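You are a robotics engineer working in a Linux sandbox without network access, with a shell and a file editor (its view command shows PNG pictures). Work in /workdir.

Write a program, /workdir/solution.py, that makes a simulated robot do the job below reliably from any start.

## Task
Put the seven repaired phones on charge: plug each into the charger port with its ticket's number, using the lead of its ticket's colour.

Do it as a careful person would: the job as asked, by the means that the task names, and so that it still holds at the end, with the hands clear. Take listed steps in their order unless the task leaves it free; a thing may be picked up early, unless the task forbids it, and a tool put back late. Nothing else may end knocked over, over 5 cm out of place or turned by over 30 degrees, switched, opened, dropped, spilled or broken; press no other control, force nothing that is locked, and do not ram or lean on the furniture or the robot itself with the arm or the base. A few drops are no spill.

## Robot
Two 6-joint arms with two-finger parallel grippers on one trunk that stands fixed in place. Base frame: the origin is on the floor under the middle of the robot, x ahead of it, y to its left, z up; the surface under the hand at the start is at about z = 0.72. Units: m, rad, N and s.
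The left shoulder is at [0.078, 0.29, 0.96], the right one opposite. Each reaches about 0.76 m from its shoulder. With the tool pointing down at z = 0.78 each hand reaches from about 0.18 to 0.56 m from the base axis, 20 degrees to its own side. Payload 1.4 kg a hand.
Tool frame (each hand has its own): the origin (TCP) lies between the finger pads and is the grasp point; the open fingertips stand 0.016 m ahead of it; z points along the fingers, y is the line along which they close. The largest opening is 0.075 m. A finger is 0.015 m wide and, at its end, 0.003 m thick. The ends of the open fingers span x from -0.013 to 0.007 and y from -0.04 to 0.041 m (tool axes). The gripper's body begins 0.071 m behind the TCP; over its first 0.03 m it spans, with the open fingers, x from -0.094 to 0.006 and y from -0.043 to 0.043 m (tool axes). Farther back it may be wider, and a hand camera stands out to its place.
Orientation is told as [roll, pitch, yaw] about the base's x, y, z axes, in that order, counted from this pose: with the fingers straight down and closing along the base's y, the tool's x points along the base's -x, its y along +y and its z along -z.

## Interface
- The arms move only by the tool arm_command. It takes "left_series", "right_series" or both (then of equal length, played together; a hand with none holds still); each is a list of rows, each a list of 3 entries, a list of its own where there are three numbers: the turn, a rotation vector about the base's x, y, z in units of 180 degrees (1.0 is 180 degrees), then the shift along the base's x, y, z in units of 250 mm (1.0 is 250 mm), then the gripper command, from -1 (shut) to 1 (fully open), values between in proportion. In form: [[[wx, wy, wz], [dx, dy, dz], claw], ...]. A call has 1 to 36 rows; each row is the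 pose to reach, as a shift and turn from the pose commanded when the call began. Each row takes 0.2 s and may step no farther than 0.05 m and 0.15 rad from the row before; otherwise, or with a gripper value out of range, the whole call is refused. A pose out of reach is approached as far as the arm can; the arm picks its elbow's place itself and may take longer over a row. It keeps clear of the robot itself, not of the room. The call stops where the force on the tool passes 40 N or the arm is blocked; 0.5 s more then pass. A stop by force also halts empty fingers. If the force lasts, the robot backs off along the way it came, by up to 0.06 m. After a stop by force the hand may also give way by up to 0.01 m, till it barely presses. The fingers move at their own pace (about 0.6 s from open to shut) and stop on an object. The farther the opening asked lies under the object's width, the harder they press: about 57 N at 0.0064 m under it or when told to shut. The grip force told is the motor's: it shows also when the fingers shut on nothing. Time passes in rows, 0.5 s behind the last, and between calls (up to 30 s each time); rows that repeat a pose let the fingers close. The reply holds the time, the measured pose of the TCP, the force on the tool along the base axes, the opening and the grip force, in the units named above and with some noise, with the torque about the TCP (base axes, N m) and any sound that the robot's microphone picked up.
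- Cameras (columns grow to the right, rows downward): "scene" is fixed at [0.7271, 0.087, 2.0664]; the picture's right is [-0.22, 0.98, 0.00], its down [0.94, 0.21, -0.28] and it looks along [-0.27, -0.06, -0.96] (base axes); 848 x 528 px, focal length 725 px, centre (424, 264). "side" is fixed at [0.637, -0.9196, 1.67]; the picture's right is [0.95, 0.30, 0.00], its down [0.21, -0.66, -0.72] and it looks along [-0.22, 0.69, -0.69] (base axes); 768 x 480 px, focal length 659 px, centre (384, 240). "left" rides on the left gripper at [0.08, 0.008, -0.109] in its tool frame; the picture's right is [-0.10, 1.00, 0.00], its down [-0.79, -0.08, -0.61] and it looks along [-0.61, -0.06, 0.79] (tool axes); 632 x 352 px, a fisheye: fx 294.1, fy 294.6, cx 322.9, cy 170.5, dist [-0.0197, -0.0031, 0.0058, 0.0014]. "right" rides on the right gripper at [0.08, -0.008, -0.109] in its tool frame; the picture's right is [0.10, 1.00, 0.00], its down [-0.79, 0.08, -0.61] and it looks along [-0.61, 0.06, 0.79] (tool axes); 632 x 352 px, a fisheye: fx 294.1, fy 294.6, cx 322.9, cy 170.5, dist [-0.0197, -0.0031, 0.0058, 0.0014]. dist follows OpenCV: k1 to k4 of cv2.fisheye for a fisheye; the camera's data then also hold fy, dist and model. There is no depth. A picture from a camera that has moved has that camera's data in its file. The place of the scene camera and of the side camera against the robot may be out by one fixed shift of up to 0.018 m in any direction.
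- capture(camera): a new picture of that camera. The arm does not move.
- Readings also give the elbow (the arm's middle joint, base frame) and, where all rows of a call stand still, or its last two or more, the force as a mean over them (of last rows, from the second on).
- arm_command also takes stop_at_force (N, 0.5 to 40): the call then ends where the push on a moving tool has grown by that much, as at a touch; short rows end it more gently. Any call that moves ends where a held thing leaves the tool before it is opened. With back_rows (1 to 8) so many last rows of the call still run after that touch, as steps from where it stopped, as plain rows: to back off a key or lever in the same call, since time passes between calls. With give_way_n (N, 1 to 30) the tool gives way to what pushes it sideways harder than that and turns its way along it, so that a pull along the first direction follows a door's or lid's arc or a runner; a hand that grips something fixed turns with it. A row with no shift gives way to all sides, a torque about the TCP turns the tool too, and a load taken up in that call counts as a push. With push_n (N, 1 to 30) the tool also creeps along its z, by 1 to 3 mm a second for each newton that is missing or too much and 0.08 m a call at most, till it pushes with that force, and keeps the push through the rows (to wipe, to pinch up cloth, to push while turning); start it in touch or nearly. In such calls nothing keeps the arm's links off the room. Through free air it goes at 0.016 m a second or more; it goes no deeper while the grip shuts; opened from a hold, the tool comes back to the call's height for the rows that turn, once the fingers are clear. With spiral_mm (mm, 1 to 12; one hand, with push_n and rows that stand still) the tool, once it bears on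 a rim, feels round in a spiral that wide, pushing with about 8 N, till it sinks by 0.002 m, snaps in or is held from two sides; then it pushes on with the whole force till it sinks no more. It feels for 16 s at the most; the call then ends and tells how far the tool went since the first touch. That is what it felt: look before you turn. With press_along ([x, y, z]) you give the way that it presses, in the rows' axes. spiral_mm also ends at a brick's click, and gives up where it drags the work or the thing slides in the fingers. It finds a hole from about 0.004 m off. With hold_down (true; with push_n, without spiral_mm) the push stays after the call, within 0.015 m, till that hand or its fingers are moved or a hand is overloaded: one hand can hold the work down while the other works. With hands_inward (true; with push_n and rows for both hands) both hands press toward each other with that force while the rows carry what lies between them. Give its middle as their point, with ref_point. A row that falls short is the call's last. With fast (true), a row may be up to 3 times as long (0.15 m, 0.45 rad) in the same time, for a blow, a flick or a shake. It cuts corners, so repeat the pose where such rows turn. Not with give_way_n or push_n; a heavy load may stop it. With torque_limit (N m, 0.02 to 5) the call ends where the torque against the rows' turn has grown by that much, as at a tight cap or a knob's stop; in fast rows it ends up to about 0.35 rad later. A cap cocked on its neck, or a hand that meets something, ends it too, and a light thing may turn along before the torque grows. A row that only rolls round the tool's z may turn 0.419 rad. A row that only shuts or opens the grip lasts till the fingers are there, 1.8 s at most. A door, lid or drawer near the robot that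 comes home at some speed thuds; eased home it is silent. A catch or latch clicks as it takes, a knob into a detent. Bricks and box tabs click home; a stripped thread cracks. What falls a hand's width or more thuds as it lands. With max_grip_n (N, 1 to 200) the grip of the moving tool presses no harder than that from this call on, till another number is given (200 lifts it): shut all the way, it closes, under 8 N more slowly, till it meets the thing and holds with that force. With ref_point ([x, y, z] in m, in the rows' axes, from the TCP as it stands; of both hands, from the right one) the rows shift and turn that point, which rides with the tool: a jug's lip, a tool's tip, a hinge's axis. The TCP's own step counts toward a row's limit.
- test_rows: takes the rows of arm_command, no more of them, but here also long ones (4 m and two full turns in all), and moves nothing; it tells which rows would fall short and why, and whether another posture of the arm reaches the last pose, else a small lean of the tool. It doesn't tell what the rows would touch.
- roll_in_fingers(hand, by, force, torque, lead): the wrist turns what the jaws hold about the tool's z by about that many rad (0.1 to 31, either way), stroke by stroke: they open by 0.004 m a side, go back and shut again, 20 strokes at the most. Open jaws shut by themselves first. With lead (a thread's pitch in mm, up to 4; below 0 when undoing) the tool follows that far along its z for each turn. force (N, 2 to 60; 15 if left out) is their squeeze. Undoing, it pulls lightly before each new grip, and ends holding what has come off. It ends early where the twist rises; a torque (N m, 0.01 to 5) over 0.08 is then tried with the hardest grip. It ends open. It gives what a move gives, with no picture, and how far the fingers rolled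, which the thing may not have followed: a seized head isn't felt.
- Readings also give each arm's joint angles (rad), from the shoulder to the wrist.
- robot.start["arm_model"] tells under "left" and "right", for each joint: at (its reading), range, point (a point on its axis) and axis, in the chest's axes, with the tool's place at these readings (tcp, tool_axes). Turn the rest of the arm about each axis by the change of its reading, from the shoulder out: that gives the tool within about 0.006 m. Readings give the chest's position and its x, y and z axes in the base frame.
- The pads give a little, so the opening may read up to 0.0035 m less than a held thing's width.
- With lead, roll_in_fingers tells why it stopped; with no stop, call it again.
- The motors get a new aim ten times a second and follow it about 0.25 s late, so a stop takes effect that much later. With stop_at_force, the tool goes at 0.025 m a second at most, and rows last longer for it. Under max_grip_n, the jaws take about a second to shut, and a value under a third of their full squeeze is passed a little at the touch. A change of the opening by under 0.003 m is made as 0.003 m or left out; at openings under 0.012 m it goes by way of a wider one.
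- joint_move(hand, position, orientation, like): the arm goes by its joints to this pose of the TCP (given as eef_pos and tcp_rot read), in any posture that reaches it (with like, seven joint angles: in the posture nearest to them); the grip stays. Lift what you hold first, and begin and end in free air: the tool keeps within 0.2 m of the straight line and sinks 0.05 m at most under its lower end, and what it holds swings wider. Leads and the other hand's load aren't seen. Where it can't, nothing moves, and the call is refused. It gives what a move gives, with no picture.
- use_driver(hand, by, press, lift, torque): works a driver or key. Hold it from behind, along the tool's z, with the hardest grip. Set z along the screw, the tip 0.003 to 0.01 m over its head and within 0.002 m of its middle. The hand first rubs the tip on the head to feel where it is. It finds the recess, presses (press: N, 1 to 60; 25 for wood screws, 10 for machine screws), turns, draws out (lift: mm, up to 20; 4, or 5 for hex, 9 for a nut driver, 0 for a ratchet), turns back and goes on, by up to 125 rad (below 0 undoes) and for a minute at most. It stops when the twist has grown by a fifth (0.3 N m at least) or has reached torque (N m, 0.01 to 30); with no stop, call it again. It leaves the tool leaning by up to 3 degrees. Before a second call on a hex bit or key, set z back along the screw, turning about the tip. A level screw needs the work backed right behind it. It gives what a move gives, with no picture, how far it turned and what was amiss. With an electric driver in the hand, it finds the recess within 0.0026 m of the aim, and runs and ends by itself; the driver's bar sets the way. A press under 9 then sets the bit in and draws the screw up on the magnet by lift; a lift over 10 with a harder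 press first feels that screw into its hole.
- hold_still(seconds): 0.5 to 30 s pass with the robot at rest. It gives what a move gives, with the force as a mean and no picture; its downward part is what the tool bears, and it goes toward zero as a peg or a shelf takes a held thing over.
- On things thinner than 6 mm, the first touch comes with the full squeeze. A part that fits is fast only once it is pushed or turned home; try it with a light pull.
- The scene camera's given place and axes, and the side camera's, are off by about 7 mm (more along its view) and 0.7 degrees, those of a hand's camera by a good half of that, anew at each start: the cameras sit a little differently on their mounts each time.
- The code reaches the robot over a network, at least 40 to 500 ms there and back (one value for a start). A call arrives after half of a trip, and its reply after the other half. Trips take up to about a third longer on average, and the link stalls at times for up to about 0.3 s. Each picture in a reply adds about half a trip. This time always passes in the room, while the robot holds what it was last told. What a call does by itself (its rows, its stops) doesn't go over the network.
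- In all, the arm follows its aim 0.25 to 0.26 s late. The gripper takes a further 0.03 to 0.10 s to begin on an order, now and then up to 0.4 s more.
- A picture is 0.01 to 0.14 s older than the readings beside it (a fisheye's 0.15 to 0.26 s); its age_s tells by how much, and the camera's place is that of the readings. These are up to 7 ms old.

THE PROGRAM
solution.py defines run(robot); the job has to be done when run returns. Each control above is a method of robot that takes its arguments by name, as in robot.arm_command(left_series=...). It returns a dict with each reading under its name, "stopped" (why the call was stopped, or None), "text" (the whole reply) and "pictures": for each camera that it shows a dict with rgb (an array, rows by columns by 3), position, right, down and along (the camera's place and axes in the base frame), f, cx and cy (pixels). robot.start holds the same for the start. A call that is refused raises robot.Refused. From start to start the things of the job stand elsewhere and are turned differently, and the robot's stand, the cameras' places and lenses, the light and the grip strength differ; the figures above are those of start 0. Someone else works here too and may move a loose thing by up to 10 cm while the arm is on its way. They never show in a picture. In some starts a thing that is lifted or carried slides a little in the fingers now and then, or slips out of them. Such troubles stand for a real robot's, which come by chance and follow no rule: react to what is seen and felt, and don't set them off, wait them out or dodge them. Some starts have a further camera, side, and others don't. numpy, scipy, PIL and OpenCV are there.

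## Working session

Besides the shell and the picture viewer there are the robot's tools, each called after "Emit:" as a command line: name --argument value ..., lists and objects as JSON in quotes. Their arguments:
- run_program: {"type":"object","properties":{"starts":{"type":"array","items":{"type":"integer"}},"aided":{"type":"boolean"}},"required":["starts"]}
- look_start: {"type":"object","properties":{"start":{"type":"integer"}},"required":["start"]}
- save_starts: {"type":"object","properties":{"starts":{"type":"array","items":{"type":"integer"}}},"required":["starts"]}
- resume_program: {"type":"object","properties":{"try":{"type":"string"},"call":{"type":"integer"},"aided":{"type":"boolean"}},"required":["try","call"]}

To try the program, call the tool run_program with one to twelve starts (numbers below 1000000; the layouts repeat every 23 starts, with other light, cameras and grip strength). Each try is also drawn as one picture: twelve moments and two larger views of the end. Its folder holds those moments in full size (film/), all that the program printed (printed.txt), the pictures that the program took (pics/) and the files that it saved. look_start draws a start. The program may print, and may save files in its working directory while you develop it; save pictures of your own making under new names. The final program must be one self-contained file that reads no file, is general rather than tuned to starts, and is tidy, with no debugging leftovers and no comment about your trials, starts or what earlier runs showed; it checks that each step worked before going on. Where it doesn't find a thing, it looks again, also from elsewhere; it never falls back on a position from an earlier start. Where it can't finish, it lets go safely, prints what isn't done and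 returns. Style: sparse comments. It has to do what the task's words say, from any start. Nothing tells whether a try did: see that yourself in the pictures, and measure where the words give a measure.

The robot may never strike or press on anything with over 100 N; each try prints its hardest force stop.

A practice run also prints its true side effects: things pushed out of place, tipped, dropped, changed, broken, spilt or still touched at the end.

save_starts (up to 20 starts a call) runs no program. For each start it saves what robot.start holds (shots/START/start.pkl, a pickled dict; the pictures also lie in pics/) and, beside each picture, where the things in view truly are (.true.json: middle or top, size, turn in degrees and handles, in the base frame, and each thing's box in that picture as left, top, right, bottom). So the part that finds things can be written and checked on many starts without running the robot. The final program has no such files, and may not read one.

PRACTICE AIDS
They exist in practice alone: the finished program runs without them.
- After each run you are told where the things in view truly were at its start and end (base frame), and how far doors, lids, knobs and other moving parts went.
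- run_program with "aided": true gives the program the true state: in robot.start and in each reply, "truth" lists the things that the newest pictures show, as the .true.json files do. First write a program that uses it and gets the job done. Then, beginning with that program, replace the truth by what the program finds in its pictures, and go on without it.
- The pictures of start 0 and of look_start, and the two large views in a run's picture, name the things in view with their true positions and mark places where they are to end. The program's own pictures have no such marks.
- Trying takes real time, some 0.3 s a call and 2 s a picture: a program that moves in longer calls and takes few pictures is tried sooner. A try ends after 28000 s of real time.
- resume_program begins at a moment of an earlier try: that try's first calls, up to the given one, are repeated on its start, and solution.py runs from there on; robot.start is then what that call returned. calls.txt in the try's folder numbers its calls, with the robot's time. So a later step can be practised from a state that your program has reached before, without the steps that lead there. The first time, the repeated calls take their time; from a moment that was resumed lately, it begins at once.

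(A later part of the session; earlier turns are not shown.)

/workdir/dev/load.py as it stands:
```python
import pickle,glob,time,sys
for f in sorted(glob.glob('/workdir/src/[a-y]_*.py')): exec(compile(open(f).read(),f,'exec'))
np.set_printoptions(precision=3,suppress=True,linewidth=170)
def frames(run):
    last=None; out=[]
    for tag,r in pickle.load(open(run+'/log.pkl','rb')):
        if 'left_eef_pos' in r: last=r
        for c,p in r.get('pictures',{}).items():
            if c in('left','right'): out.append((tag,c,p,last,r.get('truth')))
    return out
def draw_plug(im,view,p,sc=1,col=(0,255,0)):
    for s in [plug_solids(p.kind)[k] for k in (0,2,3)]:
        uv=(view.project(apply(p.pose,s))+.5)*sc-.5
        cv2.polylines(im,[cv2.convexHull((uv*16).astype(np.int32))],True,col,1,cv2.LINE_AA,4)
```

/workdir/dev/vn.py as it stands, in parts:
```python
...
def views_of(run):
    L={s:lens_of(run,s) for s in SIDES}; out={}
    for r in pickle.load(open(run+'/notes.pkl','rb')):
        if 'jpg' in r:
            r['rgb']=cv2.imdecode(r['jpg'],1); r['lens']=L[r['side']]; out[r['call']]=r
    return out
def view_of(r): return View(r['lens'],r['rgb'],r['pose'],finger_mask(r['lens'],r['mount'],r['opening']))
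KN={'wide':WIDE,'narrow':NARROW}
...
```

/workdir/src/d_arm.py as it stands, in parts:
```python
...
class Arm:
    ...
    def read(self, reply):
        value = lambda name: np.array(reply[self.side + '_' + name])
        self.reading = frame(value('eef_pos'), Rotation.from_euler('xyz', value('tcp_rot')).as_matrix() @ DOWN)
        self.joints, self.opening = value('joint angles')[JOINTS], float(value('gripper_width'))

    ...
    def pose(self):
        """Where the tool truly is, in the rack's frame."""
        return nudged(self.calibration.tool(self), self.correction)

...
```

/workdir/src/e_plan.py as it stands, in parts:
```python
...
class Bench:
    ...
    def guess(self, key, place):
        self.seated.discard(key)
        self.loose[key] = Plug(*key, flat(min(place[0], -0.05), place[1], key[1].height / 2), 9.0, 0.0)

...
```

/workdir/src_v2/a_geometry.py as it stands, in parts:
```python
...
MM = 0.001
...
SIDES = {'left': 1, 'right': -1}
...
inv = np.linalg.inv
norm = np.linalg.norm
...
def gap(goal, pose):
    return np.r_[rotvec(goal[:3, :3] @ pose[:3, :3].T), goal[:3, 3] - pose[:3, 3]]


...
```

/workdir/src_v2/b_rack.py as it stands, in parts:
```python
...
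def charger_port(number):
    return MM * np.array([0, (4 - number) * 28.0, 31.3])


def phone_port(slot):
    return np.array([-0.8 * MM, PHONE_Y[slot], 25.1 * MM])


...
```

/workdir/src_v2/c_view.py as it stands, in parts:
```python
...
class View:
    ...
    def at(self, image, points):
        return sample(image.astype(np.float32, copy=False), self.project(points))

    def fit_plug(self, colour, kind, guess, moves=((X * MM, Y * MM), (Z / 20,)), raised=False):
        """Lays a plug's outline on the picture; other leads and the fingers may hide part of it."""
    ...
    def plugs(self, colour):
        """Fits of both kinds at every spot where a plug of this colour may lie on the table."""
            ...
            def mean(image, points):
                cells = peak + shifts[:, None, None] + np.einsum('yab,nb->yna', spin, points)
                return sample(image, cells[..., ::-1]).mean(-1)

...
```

```bash
cd /workdir; p(){ awk -v a=$2 -v b=$3 '$1>=a && $1<=b' runs/022_start$1/notes.txt | grep -v -E ' (look|clutter) ' | grep -v -E "plug (green|white|purple|yellow|orange|blue)" | cut -c1-170; echo; }; p 1 73 105; grep '####' runs/022_start0/notes.txt | head -18 | cut -c1-220;  python3 dev/vn.py v/a.png 2.2 4 150 130 runs/022_start1 78n 86n 94n 96n runs/022_start6 58n 60n 393n 395n
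```

```text
73 plug red wide [-164.7  409.9]mm 5.676 0.02715 1 2
73 plug red narrow [-158.7  362.7]mm 5.875 0.01801 0.9763 2
73 #### turn red 0.3423 0 [('r', 0.34), ('g', 0.42), ('w', 0.26), ('y', -0.14), ('o', -0.3), ('b', -0.22), ('p', 0.06), ('p', 0.18)]
73 == pick red narrow left -10 False True
75 plug red wide [-166.3  410.6]mm 5.802 0.01487 0.9949 2
75 plug red narrow [-159.7  362.9]mm 6.032 0.01154 0.9945 2
77 close 0.01226 0.1151 0.999
79 down [ 0.65 -3.06  6.66  1.25  1.54  1.42]
80 width 0.0113
81 held 0.993 5.803 [-1.3 -0.1  0. ]mm 0.1125 0.8358 True
85 put [-85.  300.3]mm 0
91 plug red narrow [-73.8 310. ]mm 15.36 0.2832 0.9958 1
91 #### turn red 0.3423 0 [('r', 0.34), ('g', 0.42), ('w', 0.26), ('y', -0.14), ('o', -0.3), ('b', -0.22), ('p', 0.06), ('p', 0.18)]
91 == pick red narrow left 25 False True
93 plug red wide [-73.9 307.6]mm -2.615 0.1841 1 1
95 plug red narrow [-73.8 311. ]mm 13.61 0.2735 1 1
95 == pick red narrow left 25 False True
97 plug red wide [-73.9 307.3]mm -3.504 0.1829 1 1
99 plug red narrow [-73.7 310.9]mm 15.21 0.2664 1 1
99 == pick red narrow left 25 False True
101 plug red wide [-73.9 307.4]mm -2.995 0.185 1 1
103 plug red wide [-75.  309.2]mm 6.813 0.2779 1 1
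105 plug red wide [-76.2 306.3]mm 25.45 0.2315 0.9983 1

18 #### turn white -0.4 0 [('w', -0.4), ('y', -0.14), ('b', -0.03), ('r', 0.34), ('g', 0.42), ('p', 0.17), ('b', -0.22), ('o', -0.3), ('p', 0.18), ('w', 0.02), ('w', 0.26)]
36 #### turn yellow -0.135 0 [('y', -0.14), ('p', -0.06), ('o', -0.3), ('b', 0.03), ('b', -0.22), ('r', 0.34), ('g', 0.42), ('w', 0.14), ('w', 0.26), ('p', 0.18)]
56 #### turn green 0.21 0 [('g', 0.21), ('p', -0.07), ('o', -0.3), ('g', 0.15), ('b', 0.04), ('r', 0.34), ('g', 0.42), ('w', 0.17), ('w', 0.26), ('p', 0.18), ('b', -0.22)]
74 #### turn purple -0.07 0 [('p', -0.07), ('o', -0.26), ('b', 0.06), ('r', 0.34), ('g', 0.42), ('w', 0.17), ('w', 0.26), ('p', 0.18), ('o', -0.4), ('o', -0.3), ('b', -0.22)]
93 #### turn orange -0.2983 0 [('o', -0.3), ('b', 0.06), ('r', 0.34), ('g', 0.42), ('w', 0.17), ('b', -0.4), ('w', 0.26), ('p', 0.08), ('p', 0.18), ('b', -0.22)]
111 #### turn blue 0.04 0 [('b', 0.04), ('r', 0.34), ('g', 0.42), ('w', 0.17), ('o', -0.3), ('b', -0.4), ('w', 0.26), ('p', 0.07), ('p', 0.18), ('b', -0.22)]
130 #### turn red 0.42 0 [('r', 0.42), ('r', 0.34), ('g', 0.42), ('w', 0.16), ('w', 0.26), ('p', 0.12), ('o', -0.4), ('o', -0.3), ('p', 0.18), ('b', -0.22)]
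147 #### turn red 0.42 0 [('r', 0.42), ('r', 0.34), ('g', 0.42), ('w', 0.16), ('w', 0.26), ('p', 0.12), ('o', -0.4), ('b', -0.05), ('o', -0.3), ('p', 0.18), ('b', -0.22)]
164 #### turn red 0.3423 0 [('r', 0.34), ('g', 0.42), ('w', 0.15), ('w', 0.26), ('p', 0.11), ('o', -0.4), ('o', -0.3), ('p', 0.18), ('b', -0.22)]
187 #### turn green 0.424 0 [('g', 0.42), ('w', 0.14), ('w', 0.26), ('p', 0.11), ('p', 0.18), ('b', -0.03), ('o', -0.4), ('o', -0.3), ('b', -0.22)]
208 #### turn white 0.14 0 [('w', 0.14), ('w', 0.26), ('p', 0.12), ('o', -0.4), ('b', -0.05), ('o', -0.3), ('p', 0.18), ('b', -0.22)]
227 #### turn white 0.2606 0 [('w', 0.26), ('o', -0.3), ('b', -0.22), ('p', 0.08), ('p', 0.18)]
252 #### turn orange -0.4 0 [('o', -0.4), ('b', 0.11), ('o', -0.3), ('b', -0.22), ('p', 0.09), ('p', 0.18)]
270 #### turn blue -0.29 0 [('b', -0.29), ('p', 0.1), ('b', -0.22), ('o', -0.3), ('p', 0.18)]
289 #### turn purple 0.04 0 [('p', 0.04), ('p', 0.18), ('b', -0.22), ('o', -0.3)]
307 #### turn purple 0.179 0 [('p', 0.18), ('b', -0.22), ('o', -0.3)]
327 #### turn blue -0.2167 0 [('b', -0.22), ('o', -0.3)]
349 #### turn orange -0.2983 0 [('o', -0.3)]
```

View /workdir/v/a.png

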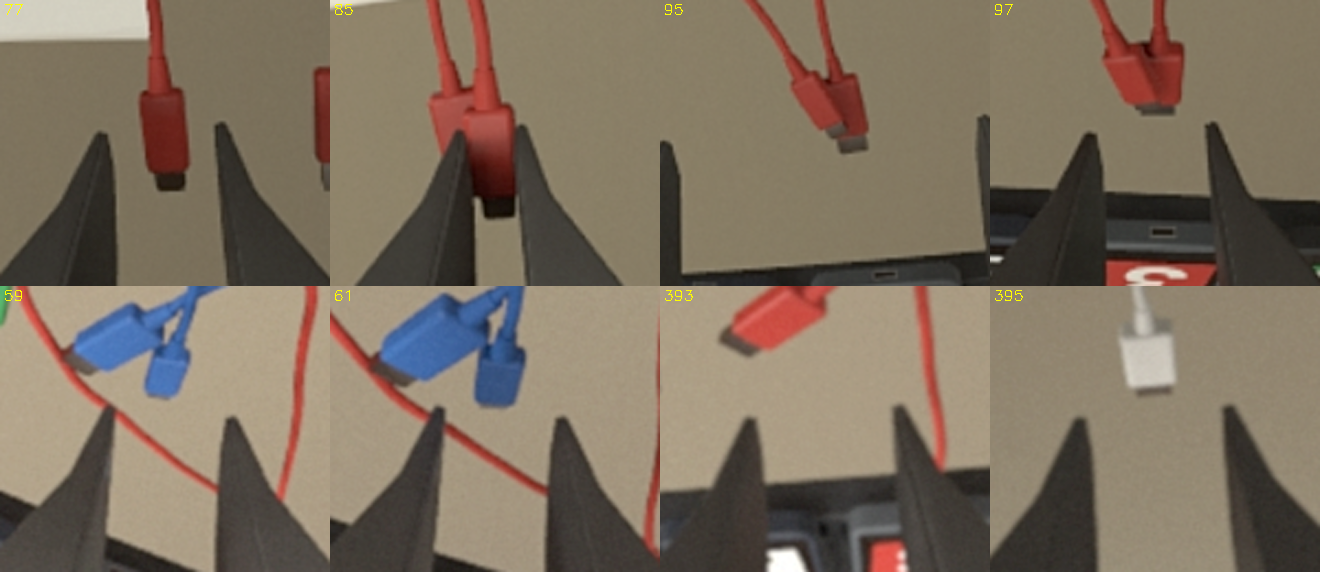

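```bash
cd /workdir; p(){ awk -v a=$2 -v b=$3 '$1>=a && $1<=b' runs/022_start$1/notes.txt | grep -v -E ' (look|clutter) ' | grep -v -E "plug ($4)" | cut -c1-170; echo; }; p 6 369 405 'green|red|purple|yellow|orange|blue'; for s in 0 1 2 6; do awk '$1<470' runs/022_start$s/notes.txt | grep -E '^[0-9]+ (width|held|hold)' | awk '$2=="width"{printf "\n%s w%.1f ",$1,$3*1000} $2=="held"{printf "h%.1f in%.1f m%.2f ",$3,$4,$(NF-2)} $2=="hold"{printf "HOLD m%.2f p%.0f",$(NF-4),$(NF-1)}' | head -22 | paste -sd'|' ; done
```

```text
369 #### turn white 0.2606 0 [('w', 0.26), ('p', 0.18)]
369 == pick white narrow right 25 False True
372 plug white wide [-124.9  -25.8]mm -12.39 0.02573 1 2
372 plug white narrow [-84.5  -2.2]mm 4.681 0.03372 1 2
374 close 0.06533 0.1647 0.9963
375 down [-1.26 -3.55  8.62  0.98  1.53  0.02]
376 width 0.0111
377 held 0.2295 3.35 [1.4 0.1 0. ]mm 0.07113 0.8163 True
382 hold 0.0107 [ 0. -0.  0.]mm 0.1152 0.7865 pitch 4.434 0.09146
383 near [-4.7  2.1 -0. ]mm
383 !! TROUBLE white - the right arm cannot reach there
386 put [-85.  220.7]mm 0
390 #### turn white 0.2606 1 [('w', 0.26), ('p', 0.18)]
390 == pick white wide left 25 False True
393 plug white wide [-127.4  166. ]mm -65.7 0.03518 1 2
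393 plug white narrow [-85.2 221.6]mm 2.23 0.04526 0.9999 2
393 == pick white wide left 25 False True
397 plug white wide [-127.8  165.9]mm -66.64 0.02825 1 10
397 plug white narrow [-85.4 222.3]mm -0.7441 0.02173 0.9114 10
397 == pick white wide left 25 False True
401 plug white wide [-127.7  165.9]mm -65.58 0.02896 1 9
401 plug white narrow [-85.4 222.3]mm -0.5569 0.02764 0.9987 9
401 == pick white wide left 25 False True
405 plug white wide [-127.7  165.8]mm -66.71 0.02826 1 10
405 plug white narrow [-85.  222.2]mm 0.1574 0.02712 0.9972 10
405 !! TROUBLE white - it could not be made out
405 #### turn white 0.2606 2 [('w', 0.26), ('p', 0.18)]

|24 w11.1 h-0.5 in2.7 m0.31 |42 w11.1 h-0.2 in4.9 m0.02 HOLD m0.01 p2|63 w11.1 h-0.7 in4.6 m0.20 |81 w11.1 h0.6 in5.4 m0.03 |99 w11.1 h-0.4 in1.2 m0.03 |118 w11.1 h-0.7 in4.0 m0.06 |136 w11.1 h-0.7 in5.5 m0.13 |153 w11.1 h-0.4 in6.6 m0.04 |170 w11.1 h-0.3 in5.3 m0.13 HOLD m0.11 p9|193 w11.1 h-0.9 in5.1 m0.08 HOLD m0.21 p4|215 w11.1 h0.4 in5.7 m0.05 |236 w11.1 h-0.3 in4.4 m0.24 HOLD m0.07 p5|258 w11.1 h0.6 in6.2 m0.03 |276 w11.1 h0.3 in5.8 m0.15 |296 w11.4 h0.6 in9.2 m0.26 |314 w11.1 h0.1 in5.7 m0.16 HOLD m0.04 p5|334 w11.1 h0.4 in3.9 m0.03 HOLD m0.03 p5|355 w11.1 h0.3 in3.4 m0.02 HOLD m0.01 p-0|384 w11.1 HOLD m0.01 p1|413 w15.3 h-0.2 in6.7 m0.17 |454 w0.0 
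|24 w11.0 h-0.8 in4.8 m0.02 |42 w11.0 h-0.9 in0.7 m0.03 |61 w11.0 h-0.9 in5.2 m0.03 |80 w11.3 h1.0 in5.8 m0.11 |120 w11.5 h-0.6 in5.2 m0.03 HOLD m0.03 p2|170 w11.0 h-1.0 in3.9 m0.02 HOLD m0.01 p2HOLD m0.07 p-29|229 w11.0 h-0.7 in1.2 m0.47 |247 w11.0 h-0.9 in4.8 m0.09 HOLD m0.10 p5|270 w11.0 h-0.3 in3.9 m0.06 HOLD m0.02 p-2|368 w11.0 h0.7 in5.4 m0.05 HOLD m0.05 p4|431 w11.0 h-1.2 in2.5 m0.01 
|25 w11.1 h-0.4 in4.9 m0.02 |42 w11.1 h-0.7 in4.9 m0.02 HOLD m0.01 p2|63 w11.1 h0.3 in6.4 m0.03 |81 w11.1 h0.7 in4.1 m0.04 HOLD m0.01 p2|103 w11.1 h0.2 in3.7 m0.05 HOLD m0.06 p4|124 w11.1 h-0.5 in6.0 m0.03 |142 w11.2 h0.5 in2.1 m0.15 HOLD m0.03 p-5|164 w11.1 h0.1 in5.2 m0.01 HOLD m0.01 p2|182 w11.1 h0.3 in4.1 m0.10 HOLD m0.06 p7|202 w11.1 h0.6 in5.3 m0.04 |219 w11.1 h-0.0 in4.9 m0.04 HOLD m0.02 p3|241 w15.1 h0.2 in1.8 m0.01 HOLD m0.02 p4|262 w15.1 h-0.2 in5.6 m0.19 HOLD m0.04 p4|292 w11.1 HOLD m0.02 p4|316 w11.2 h0.8 in6.1 m0.09 HOLD m0.08 p4|343 w15.3 h1.5 in7.9 m0.04 |360 w11.1 h1.5 in8.9 m0.05 HOLD m0.04 p1|386 w15.1 h1.6 in9.7 m0.01 |403 w11.1 h1.0 in9.2 m0.05 |420 w11.4 h0.7 in6.9 m0.07 HOLD m0.25 p-35|440 w15.1 h1.6 in7.9 m0.01 
|25 w11.1 h-0.1 in6.9 m0.02 |43 w11.1 h-0.1 in5.1 m0.02 |83 w11.1 h0.3 in6.3 m0.03 HOLD m0.01 p1|104 w11.1 h0.5 in1.5 m0.05 |121 w11.1 h0.2 in2.1 m0.09 |138 w11.1 h-0.4 in2.6 m0.02 HOLD m0.01 p1|187 w15.5 h-0.2 in2.3 m0.13 |205 w11.1 h-0.9 in6.6 m0.04 |225 w11.1 h3.4 in5.6 m0.03 |243 w11.1 h-0.3 in4.8 m0.02 |260 w11.1 h1.2 in5.5 m0.06 |277 w11.1 h0.5 in7.1 m0.03 |293 w11.5 h0.1 in6.4 m0.03 HOLD m0.02 p4|315 w11.5 h-0.1 in6.3 m0.12 |333 w11.1 h0.2 in5.7 m0.08 HOLD m0.06 p7|355 w11.1 h0.0 in4.6 m0.21 HOLD m0.15 p10|376 w11.1 h0.2 in3.4 m0.07 HOLD m0.12 p4|411 w11.1 |420 w11.1 h-0.0 in3.9 m0.03 |437 w11.1 h0.4 in4.4 m0.07 HOLD m0.06 p4|458 w11.5 h0.2 in3.9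 m0.03 HOLD m0.06 p3
```

```bash
cd /workdir; cat > dev/w1.py <<'E'
import sys
exec(open('/workdir/dev/vn.py').read().split("if __name__")[0])
V=views_of(sys.argv[1]); ims=[]
for n in map(int,sys.argv[3:]):
    r=V[n]; v=view_of(r); c=sys.argv[2]
    print(n,[[(p.kind.name,p.pose[:2,3],round(p.misfit,2),round(p.seen,2)) for p in f] for f in v.plugs(c)])
    ims.append(np.hstack([r['rgb'][...,::-1],cv2.cvtColor((v.share[c].clip(0,1)*255*(.5+.5*v.table)).astype(np.uint8),cv2.COLOR_GRAY2BGR)]))
cv2.imwrite('v/a.png',np.vstack(ims))
E
python3 dev/w1.py runs/022_start6 white 395
```

```text
395 [[('wide', array([-0.3  , -0.294]), np.float64(0.97), 1.0), ('narrow', array([-0.304, -0.296]), np.float64(1.35), np.float32(0.99))]]
```

View /workdir/v/a.png

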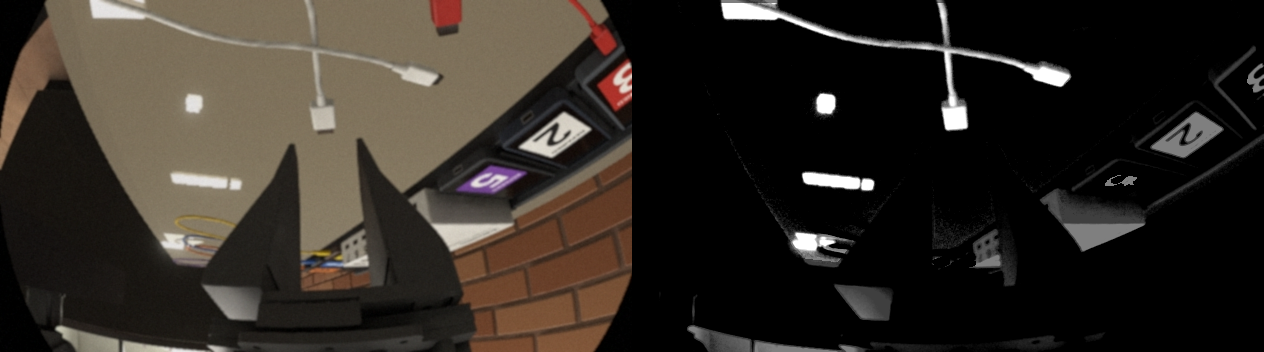

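```bash
cd /workdir; cat > dev/so2.py <<'E'
import sys,glob,re
exec(open('/workdir/dev/vn.py').read().split("if __name__")[0])
PORT={'wide':(6.75,2.87),'narrow':(4.3,1.2)}
def socket(view,port,kind):
    g=np.log(view.rgb.max(2).astype(np.float32)+10); a,b=PORT[kind]
    y,z=np.meshgrid(np.arange(-a-1,a+1.01,.4),np.arange(-b-1,b+1.01,.4))
    t=np.tanh(3*np.maximum(abs(y)-a,abs(z)-b)).ravel()
    pts=port+MM*np.dstack([0*y,y,z]).reshape(-1,3)
    S=np.array([(a,b,0) for a in np.arange(-6,6.01,.5) for b in np.arange(-4,4.01,.2)])*MM
    P=pts[None]+S[:,None]
    v=view.at(g,P); w=view.at(view.open,P)
    n=w.sum(1)+1e-6; vm=(v*w).sum(1)/n; tm=(t*w).sum(1)/n
    c=(w*(v-vm[:,None])*(t-tm[:,None])).sum(1)/np.sqrt((w*(v-vm[:,None])**2).sum(1)*(w*(t-tm[:,None])**2).sum(1)+1e-9)
    k=np.argmax(c*(w.mean(1)>.6)); return S[k]*1e3,c[k],w[k].mean()
rows=[]
for run in sys.argv[1:]:
    try: L=pickle.load(open(run+'/notes.pkl','rb')); V=views_of(run)
    except Exception as e: continue
    for i,r in enumerate(L):
        w=r['line'].split()
        if w[1]=='hold' and i+2<len(L) and L[i+1]['line'].split()[1]=='near':
            v=V[r['call']]; view=view_of(v); kind=v['held'][1]; tip=(v['pose']@inv(v['mount'])@v['held'][2])[:3,3]
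            ports=[charger_port(k+1) if kind=='wide' else phone_port(k) for k in range(7)]; k=int(np.argmin([abs(p[1]-tip[1]) for p in ports]))
            s,c,ww=socket(view,ports[k],kind); tries=0; snap=False; face=None
            for q in L[i+1:]:
                u=q['line'].split()[1]
                if u=='try': tries+=1
                elif u=='touch': face=float(re.findall(r'-?\d+\.?\d*',q['line'].split('[')[1])[0])
                elif u=='heard:': snap|='snap' in q['line']
                elif u not in('near','push','STOP'): break
            rows.append((kind,run[5:],r['call'],k,s[0],s[1],c,ww,face,tries,snap,float(w[-2])))
pickle.dump(rows,open('dev/so2.pkl','wb'))
for kind in('narrow','wide'):
    R=[r for r in rows if r[0]==kind]; ok=[r for r in R if r[9]==1 and r[10]]
    print(kind,len(R),'first try',len(ok),'dy pct',np.percentile([r[5] for r in ok],[0,5,50,95,100]),'dx',np.percentile([r[4] for r in ok],[0,5,50,95,100]),'corr',np.percentile([r[6] for r in ok],[0,5,50]),'face',np.percentile([r[8] for r in ok],[0,5,50,95,100]))
    print(' by slot',[round(float(np.mean([r[5] for r in ok if r[3]==k])),2) for k in range(7)])
    for r in R:
        if r not in ok: print('  %s %d k%d dx%.1f dy%.1f c%.2f w%.2f face %s tries %d %s p%.0f'%r[1:])
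E
python3 dev/so2.py runs/01[1-7]_* runs/022_* 2>&1 | tail -60
```

```text
  022_start1 275 k6 dx5.5 dy0.2 c0.83 w0.72 face 17.3 tries 8 False p-2
  022_start1 644 k6 dx-3.5 dy4.0 c0.49 w0.94 face 17.5 tries 9 False p0
  022_start1 731 k6 dx-3.0 dy-1.0 c0.45 w0.61 face 19.1 tries 4 False p6
  022_start2 296 k5 dx-6.0 dy-1.0 c0.86 w0.93 face 5.4 tries 1 False p4
  022_start2 321 k5 dx-1.0 dy4.0 c0.70 w0.85 face 7.9 tries 1 False p4
  022_start2 365 k5 dx-4.5 dy-3.0 c0.69 w0.61 face 6.2 tries 1 False p1
  022_start2 670 k6 dx4.0 dy-0.8 c0.59 w0.61 face 4.1 tries 1 False p2
  022_start2 694 k6 dx-6.0 dy-0.4 c0.48 w0.92 face 9.1 tries 1 False p1
  022_start6 382 k2 dx0.0 dy-0.4 c0.95 w0.64 face None tries 0 False p4
  022_start6 537 k3 dx5.5 dy2.4 c0.54 w0.70 face 3.7 tries 1 False p1
wide 90 first try 42 dy pct [-4.   -0.4   0.2   0.79  1.6 ] dx [-6.    -0.95   0.5    1.475  2.5  ] corr [0.099 0.71  0.924] face [-6.5    0.545  2.85   4.295  5.5  ]
 by slot [0.35, 0.2, 0.4, 0.16, -0.57, -0.08, 0.24]
  015_start0 255 k3 dx1.5 dy0.4 c0.87 w0.78 face 3.2 tries 2 True p3
  015_start10 185 k2 dx1.0 dy-0.2 c0.94 w0.81 face 3.3 tries 2 True p3
  015_start10 296 k0 dx1.0 dy0.0 c0.90 w0.95 face 4.2 tries 3 True p4
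  015_start10 319 k4 dx1.5 dy0.2 c0.94 w0.81 face 3.8 tries 2 True p2
  015_start5 90 k0 dx0.5 dy0.0 c0.91 w1.00 face 3.2 tries 3 True p4
  015_start5 238 k3 dx1.5 dy0.2 c0.88 w0.90 face 4.2 tries 2 True p2
  015_start5 295 k6 dx3.0 dy-4.0 c0.66 w0.70 face 1.8 tries 2 True p4
  015_start5 385 k2 dx1.0 dy0.2 c0.86 w0.99 face 3.3 tries 2 True p4
  017_start0 319 k5 dx1.0 dy0.0 c0.92 w0.74 face 5.9 tries 1 False p10
  017_start0 453 k6 dx-6.0 dy4.0 c0.41 w0.66 face -27.0 tries 9 False p3
  017_start0 763 k4 dx-6.0 dy0.4 c0.19 w0.60 face -24.2 tries 0 False p3
  017_start0 783 k4 dx-0.5 dy1.0 c0.40 w1.00 face -10.1 tries 1 False p5
  017_start0 1481 k0 dx1.5 dy4.0 c0.63 w0.74 face 1.9 tries 2 False p6
  017_start0 1698 k5 dx-6.0 dy-4.0 c0.31 w0.06 face -30.1 tries 1 False p4
  017_start1 1454 k4 dx-4.0 dy0.4 c0.77 w0.82 face -6.3 tries 9 False p4
  017_start1 1503 k4 dx-6.0 dy1.2 c0.65 w0.80 face -10.3 tries 9 False p3
  017_start1 1711 k5 dx-2.0 dy-3.2 c0.35 w0.63 face -1.7 tries 1 False p-2
  017_start1 2090 k2 dx6.0 dy4.0 c0.16 w1.00 face 12.2 tries 9 False p1
  017_start1 2139 k2 dx2.5 dy0.4 c0.07 w0.62 face 1.0 tries 9 False p1
  017_start1 3072 k2 dx6.0 dy-4.0 c0.18 w0.98 face 13.4 tries 9 False p5
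  017_start1 3121 k2 dx-3.5 dy-3.6 c0.63 w1.00 face 13.1 tries 9 False p5
  017_start2 428 k5 dx1.0 dy0.0 c0.95 w1.00 face 6.9 tries 1 False p10
  017_start2 737 k0 dx1.0 dy-0.4 c0.91 w0.86 face 2.9 tries 2 True p4
  017_start2 1630 k4 dx-6.0 dy-4.0 c-0.25 w0.31 face -6.5 tries 1 False p8
  017_start3 484 k4 dx-5.5 dy4.0 c0.43 w0.60 face -14.2 tries 1 False p4
  017_start3 1983 k0 dx1.0 dy0.2 c0.92 w0.89 face 8.2 tries 9 False p11
  017_start3 2008 k0 dx1.0 dy-1.2 c0.92 w0.86 face 9.7 tries 9 False p11
  017_start3 2063 k0 dx1.0 dy0.0 c0.92 w0.96 face 9.3 tries 9 False p12
  017_start3 2085 k0 dx1.0 dy-1.4 c0.93 w0.79 face 11.1 tries 9 False p10
  017_start3 2123 k0 dx1.0 dy0.4 c0.93 w0.83 face 11.3 tries 9 False p11
  017_start3 2145 k0 dx1.0 dy-1.4 c0.93 w0.83 face 13.0 tries 9 False p11
  017_start3 2183 k0 dx1.0 dy0.2 c0.92 w0.92 face 12.4 tries 9 False p12
  017_start3 2205 k0 dx1.0 dy-1.4 c0.92 w0.83 face 13.9 tries 9 False p13
  017_start3 2264 k0 dx0.5 dy0.4 c0.87 w0.61 face 6.6 tries 9 False p11
  017_start3 2286 k0 dx1.0 dy0.2 c0.89 w0.98 face 8.7 tries 9 False p9
  017_start4 349 k5 dx0.5 dy0.2 c0.97 w0.92 face 3.4 tries 2 True p3
  017_start7 728 k5 dx1.0 dy0.2 c0.94 w0.91 face 3.5 tries 2 True p3
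  017_start7 934 k2 dx1.0 dy-0.2 c0.91 w0.61 face 3.8 tries 2 False p8
  017_start7 1407 k4 dx0.5 dy-0.6 c0.94 w0.66 face 11.1 tries 6 False p5
  017_start7 1699 k2 dx1.0 dy-0.2 c0.90 w0.69 face 5.3 tries 6 False p10
  017_start7 1735 k2 dx0.0 dy-0.4 c0.91 w0.81 face 4.6 tries 1 False p9
  017_start7 1761 k2 dx-2.0 dy-0.6 c0.92 w0.69 face 2.8 tries 1 False p8
  017_start7 1787 k2 dx0.0 dy-0.4 c0.91 w0.72 face 4.0 tries 1 False p8
  017_start7 1813 k2 dx-2.0 dy-0.6 c0.91 w0.68 face 3.5 tries 1 False p9
  017_start7 1839 k2 dx-2.0 dy-0.8 c0.91 w0.72 face 2.4 tries 1 False p9
  017_start7 1865 k2 dx-0.5 dy-1.0 c0.93 w0.66 face 4.2 tries 1 False p9
  017_start7 1891 k2 dx-2.0 dy-0.6 c0.91 w0.70 face 2.5 tries 1 False p9
  022_start6 514 k4 dx0.5 dy-0.2 c0.93 w0.77 face 5.0 tries 1 False p7
```

```bash
cd /workdir; python3 - <<'E'
import pickle,numpy as np
np.set_printoptions(precision=2,suppress=True,linewidth=170)
rows=pickle.load(open('dev/so2.pkl','rb'))
R=[r for r in rows if r[0]=='narrow']; ok=[r for r in R if r[9]==1 and r[10]]
print(len(R),len(ok),'dy',np.percentile([r[5] for r in ok],[0,5,50,95,100]),'dx',np.percentile([r[4] for r in ok],[0,5,50,95,100]),'corr',np.percentile([r[6] for r in ok],[0,5,50]),'face',np.percentile([r[8] for r in ok],[0,5,50,95,100]))
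print([round(float(np.mean([r[5] for r in ok if r[3]==k])),2) for k in range(7)])
for r in R:
    if r not in ok and r[6]>.8: print('  %s %d k%d dx%.1f dy%.1f c%.2f w%.2f face %s tries %d %s p%.0f'%r[1:])
# true tilt against measured pitch
C={}
out=[]
for r in rows:
    run='runs/'+r[1]
    if run not in C: C={run:{q['call']:q for q in pickle.load(open(run+'/notes.pkl','rb')) if 'jpg' in q}}
    q=C[run][r[2]]
    t=[t for t in (q.get('truth') or []) if t['name']=='%s %s plug'%(q['held'][1],q['held'][0])]
    if t and r[6]>.8: out.append((r[0],r[11],90-t[0]['tilt'],r[8],r[9],r[10])); T=t[0]
print(T)
for k in('narrow','wide'): print(k,' '.join('%.0f/%.0f/%.1f%s'%(o[1],o[2],o[3] or 0,'' if o[4]==1 and o[5] else '*' if o[5] else '!') for o in sorted(out,key=lambda o:o[1]) if o[0]==k))
E
```

```text
99 68 dy [-4.   -2.79  0.    1.4   2.8 ] dx [-6.  -0.5  0.   0.5  1.5] corr [-0.33  0.5   0.95] face [0.3  0.8  2.3  3.49 4.8 ]
[-0.51, -0.49, -1.4, -0.4, 0.58, 0.83, 0.16]
  015_start10 358 k3 dx0.0 dy-0.2 c0.97 w0.75 face 3.9 tries 9 False p9
  017_start1 655 k3 dx0.0 dy0.0 c0.96 w0.72 face 2.2 tries 2 False p9
  017_start2 185 k0 dx1.5 dy-0.2 c0.89 w0.64 face 2.1 tries 6 True p1
  017_start4 56 k6 dx0.0 dy0.8 c0.95 w0.61 face 3.6 tries 3 True p1
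  017_start4 432 k5 dx0.5 dy0.2 c0.92 w0.70 face -2.2 tries 1 False p5
  017_start4 460 k5 dx-0.5 dy0.4 c0.92 w0.72 face 5.9 tries 1 False p-5
  017_start7 56 k6 dx0.5 dy0.6 c0.95 w0.68 face 2.2 tries 4 True p1
  017_start7 270 k2 dx0.5 dy-1.0 c0.84 w0.60 face 3.6 tries 1 False p9
  022_start0 176 k1 dx0.0 dy-0.2 c0.96 w0.88 face 3.3 tries 1 False p9
  022_start0 339 k5 dx0.5 dy0.2 c0.94 w0.96 face 2.0 tries 2 True p5
  022_start1 175 k6 dx0.0 dy1.2 c0.92 w0.72 face 4.8 tries 9 False p2
  022_start1 275 k6 dx5.5 dy0.2 c0.83 w0.72 face 17.3 tries 8 False p-2
  022_start2 296 k5 dx-6.0 dy-1.0 c0.86 w0.93 face 5.4 tries 1 False p4
  022_start6 382 k2 dx0.0 dy-0.4 c0.95 w0.64 face None tries 0 False p4
{'name': 'wide purple plug', 'centre': [0.493, -0.189, 0.759], 'size': [0.016, 0.008, 0.044], 'yaw': -89.0, 'tilt': 84, 'foot_top_z': [0.752, 0.766]}
narrow -5/-3/2.9 -1/-3/3.1 -1/-2/2.3 0/-2/1.8 1/0/3.3 1/0/3.2 1/-1/2.3 1/-1/2.1* 2/0/1.5 2/0/2.7 2/-1/1.8 2/0/3.0 2/-1/2.2 2/0/3.1 2/-1/1.9 2/-1/1.5 3/0/2.4 3/0/2.2 3/-1/2.1 3/0/2.6 3/-1/1.9 4/0/2.1 4/1/2.3 4/3/3.2 4/1/0.9 4/0/1.7 4/3/4.8 4/1/1.3 4/-1/1.5 4/1/2.1 4/0/2.5 4/1/0.0! 5/0/0.8 5/2/0.3 5/0/0.7 5/2/3.1 5/0/0.5 6/2/1.7 6/4/3.1 6/6/2.3 6/4/2.3 8/4/3.1 8/5/3.6 9/17/3.6! 9/9/3.3! 9/11/3.9! 9/8/2.2! 10/7/3.1
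wide -3/-1/3.1 -2/0/3.0 -2/1/-0.7 0/2/4.3 1/1/4.6 2/0/4.2* 2/0/3.8* 2/-1/2.4 3/0/2.8 3/0/3.2* 3/0/2.0 3/0/3.3* 3/0/3.0 3/-1/1.7 3/0/4.0 3/-1/1.9 3/0/3.3 3/0/2.6 3/2/5.5 4/0/3.0 4/0/3.6 4/-1/2.8 4/-1/1.6 4/2/1.6 4/0/3.3* 4/-1/4.2* 4/0/2.6 4/0/2.9* 4/-1/3.2* 5/1/2.4 5/1/2.6 5/1/3.1 5/0/3.8 5/19/11.1! 5/2/3.2 6/3/3.7 7/3/3.5 7/6/5.0! 8/6/2.8! 8/6/3.8! 8/7/4.0! 9/7/4.2! 9/11/8.7! 9/7/3.5! 9/7/2.4! 9/7/4.6! 9/7/2.5! 10/10/11.1! 10/8/5.3! 11/10/6.6! 11/9/11.3! 11/10/13.0! 11/10/8.2! 11/11/9.7! 12/8/12.4! 12/9/9.3! 13/9/13.9!
```

```bash
cd /workdir; python3 - <<'E'
exec(open('/workdir/dev/vn.py').read().split("if __name__")[0])
np.set_printoptions(precision=2,suppress=True,linewidth=170)
rows=pickle.load(open('dev/so2.pkl','rb'))
C={}; out=[]
for r in rows:
    if r[6]<.85: continue
    run='runs/'+r[1]
    if run not in C: C={run:views_of(run)}
    q=C[run][r[2]]; view=view_of(q); kind=KN[q['held'][1]]; guess=q['pose']@inv(q['mount'])@q['held'][2]
    across=np.cross(guess[:3,3]-view.pose[:3,3],guess[:3,1]); across/=norm(across)
    p=view.fit_plug(q['held'][0],kind,guess,((across*MM,guess[:3,1]*MM),(guess[:3,1]/20,)),raised=True)
    g=gap(p.pose,guess); out.append((r[0],q['side'],r[1],r[3],r[5],g[4]*1e3,r[9]==1 and r[10],r[11],np.degrees(g[1]),p.misfit))
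for k in('narrow','wide'):
  for s in SIDES:
    O=[o for o in out if o[:2]==(k,s) and o[7]<7]
    print(k,s,len(O),'plug dy',np.percentile([o[5] for o in O],[0,10,50,90,100]),'port dy',np.percentile([o[4] for o in O],[0,10,50,90,100]),'port-plug ok',np.percentile([o[4]-o[5] for o in O if o[6]],[0,10,50,90,100]),'bad',np.array([o[4]-o[5] for o in O if not o[6]]))
for k in range(7): print(k,np.array([o[4] for o in out if o[0]=='narrow' and o[3]==k]))
E
```

```text
narrow left 27 plug dy [-0.28 -0.23 -0.09  0.23  0.4 ] port dy [-1.4  -0.88 -0.2   0.08  0.4 ] port-plug ok [-1.4  -0.92 -0.12  0.17  0.54] bad [-0.15]
narrow right 29 plug dy [-0.65 -0.46 -0.13  0.09  0.17] port dy [-1.   -0.2   0.2   0.84  1.2 ] port-plug ok [-0.34  0.11  0.5   1.09  1.34] bad [ 0.94  0.67  0.23  1.25  0.65  1.44 -1.09 -0.21]
wide left 25 plug dy [-0.32 -0.23 -0.04  0.41  0.93] port dy [-0.4 -0.2  0.2  0.4  0.8] port-plug ok [-0.93 -0.46  0.16  0.59  0.97] bad [-0.13  0.02 -0.13  0.24 -0.37]
wide right 25 plug dy [-0.99 -0.54 -0.25  0.17  2.26] port dy [-0.6  -0.32  0.2   0.4   0.6 ] port-plug ok [-0.64 -0.3   0.31  0.79  1.01] bad [ 0.67  0.5   0.45  0.29  0.66 -2.86 -0.44]
0 [-0.2 -0.2 -0.6 -1.4 -0.4 -1.  -0.2  0.2]
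1 [ 0.  -0.4  0.2 -0.4 -1.  -0.2  0.  -0.2 -0.2 -0.2 -0.4  0.   0.2]
2 [-0.2 -0.4 -0.4 -0.4  0.4]
3 [-0.2 -0.2 -0.8  0.   0.  -0.2  0.   0.  -0.2  0. ]
4 [0.6 0.  0.2 0.4 0.2 0.2 0.2 0.2]
5 [ 0.2 -0.2  0.2  0.4  0.8  0.2  0.  -1.   0.2]
6 [0.4 1.  0.2 0.8 0.8 0.8 0.6 1.  1.2 0.4 0.8]
```

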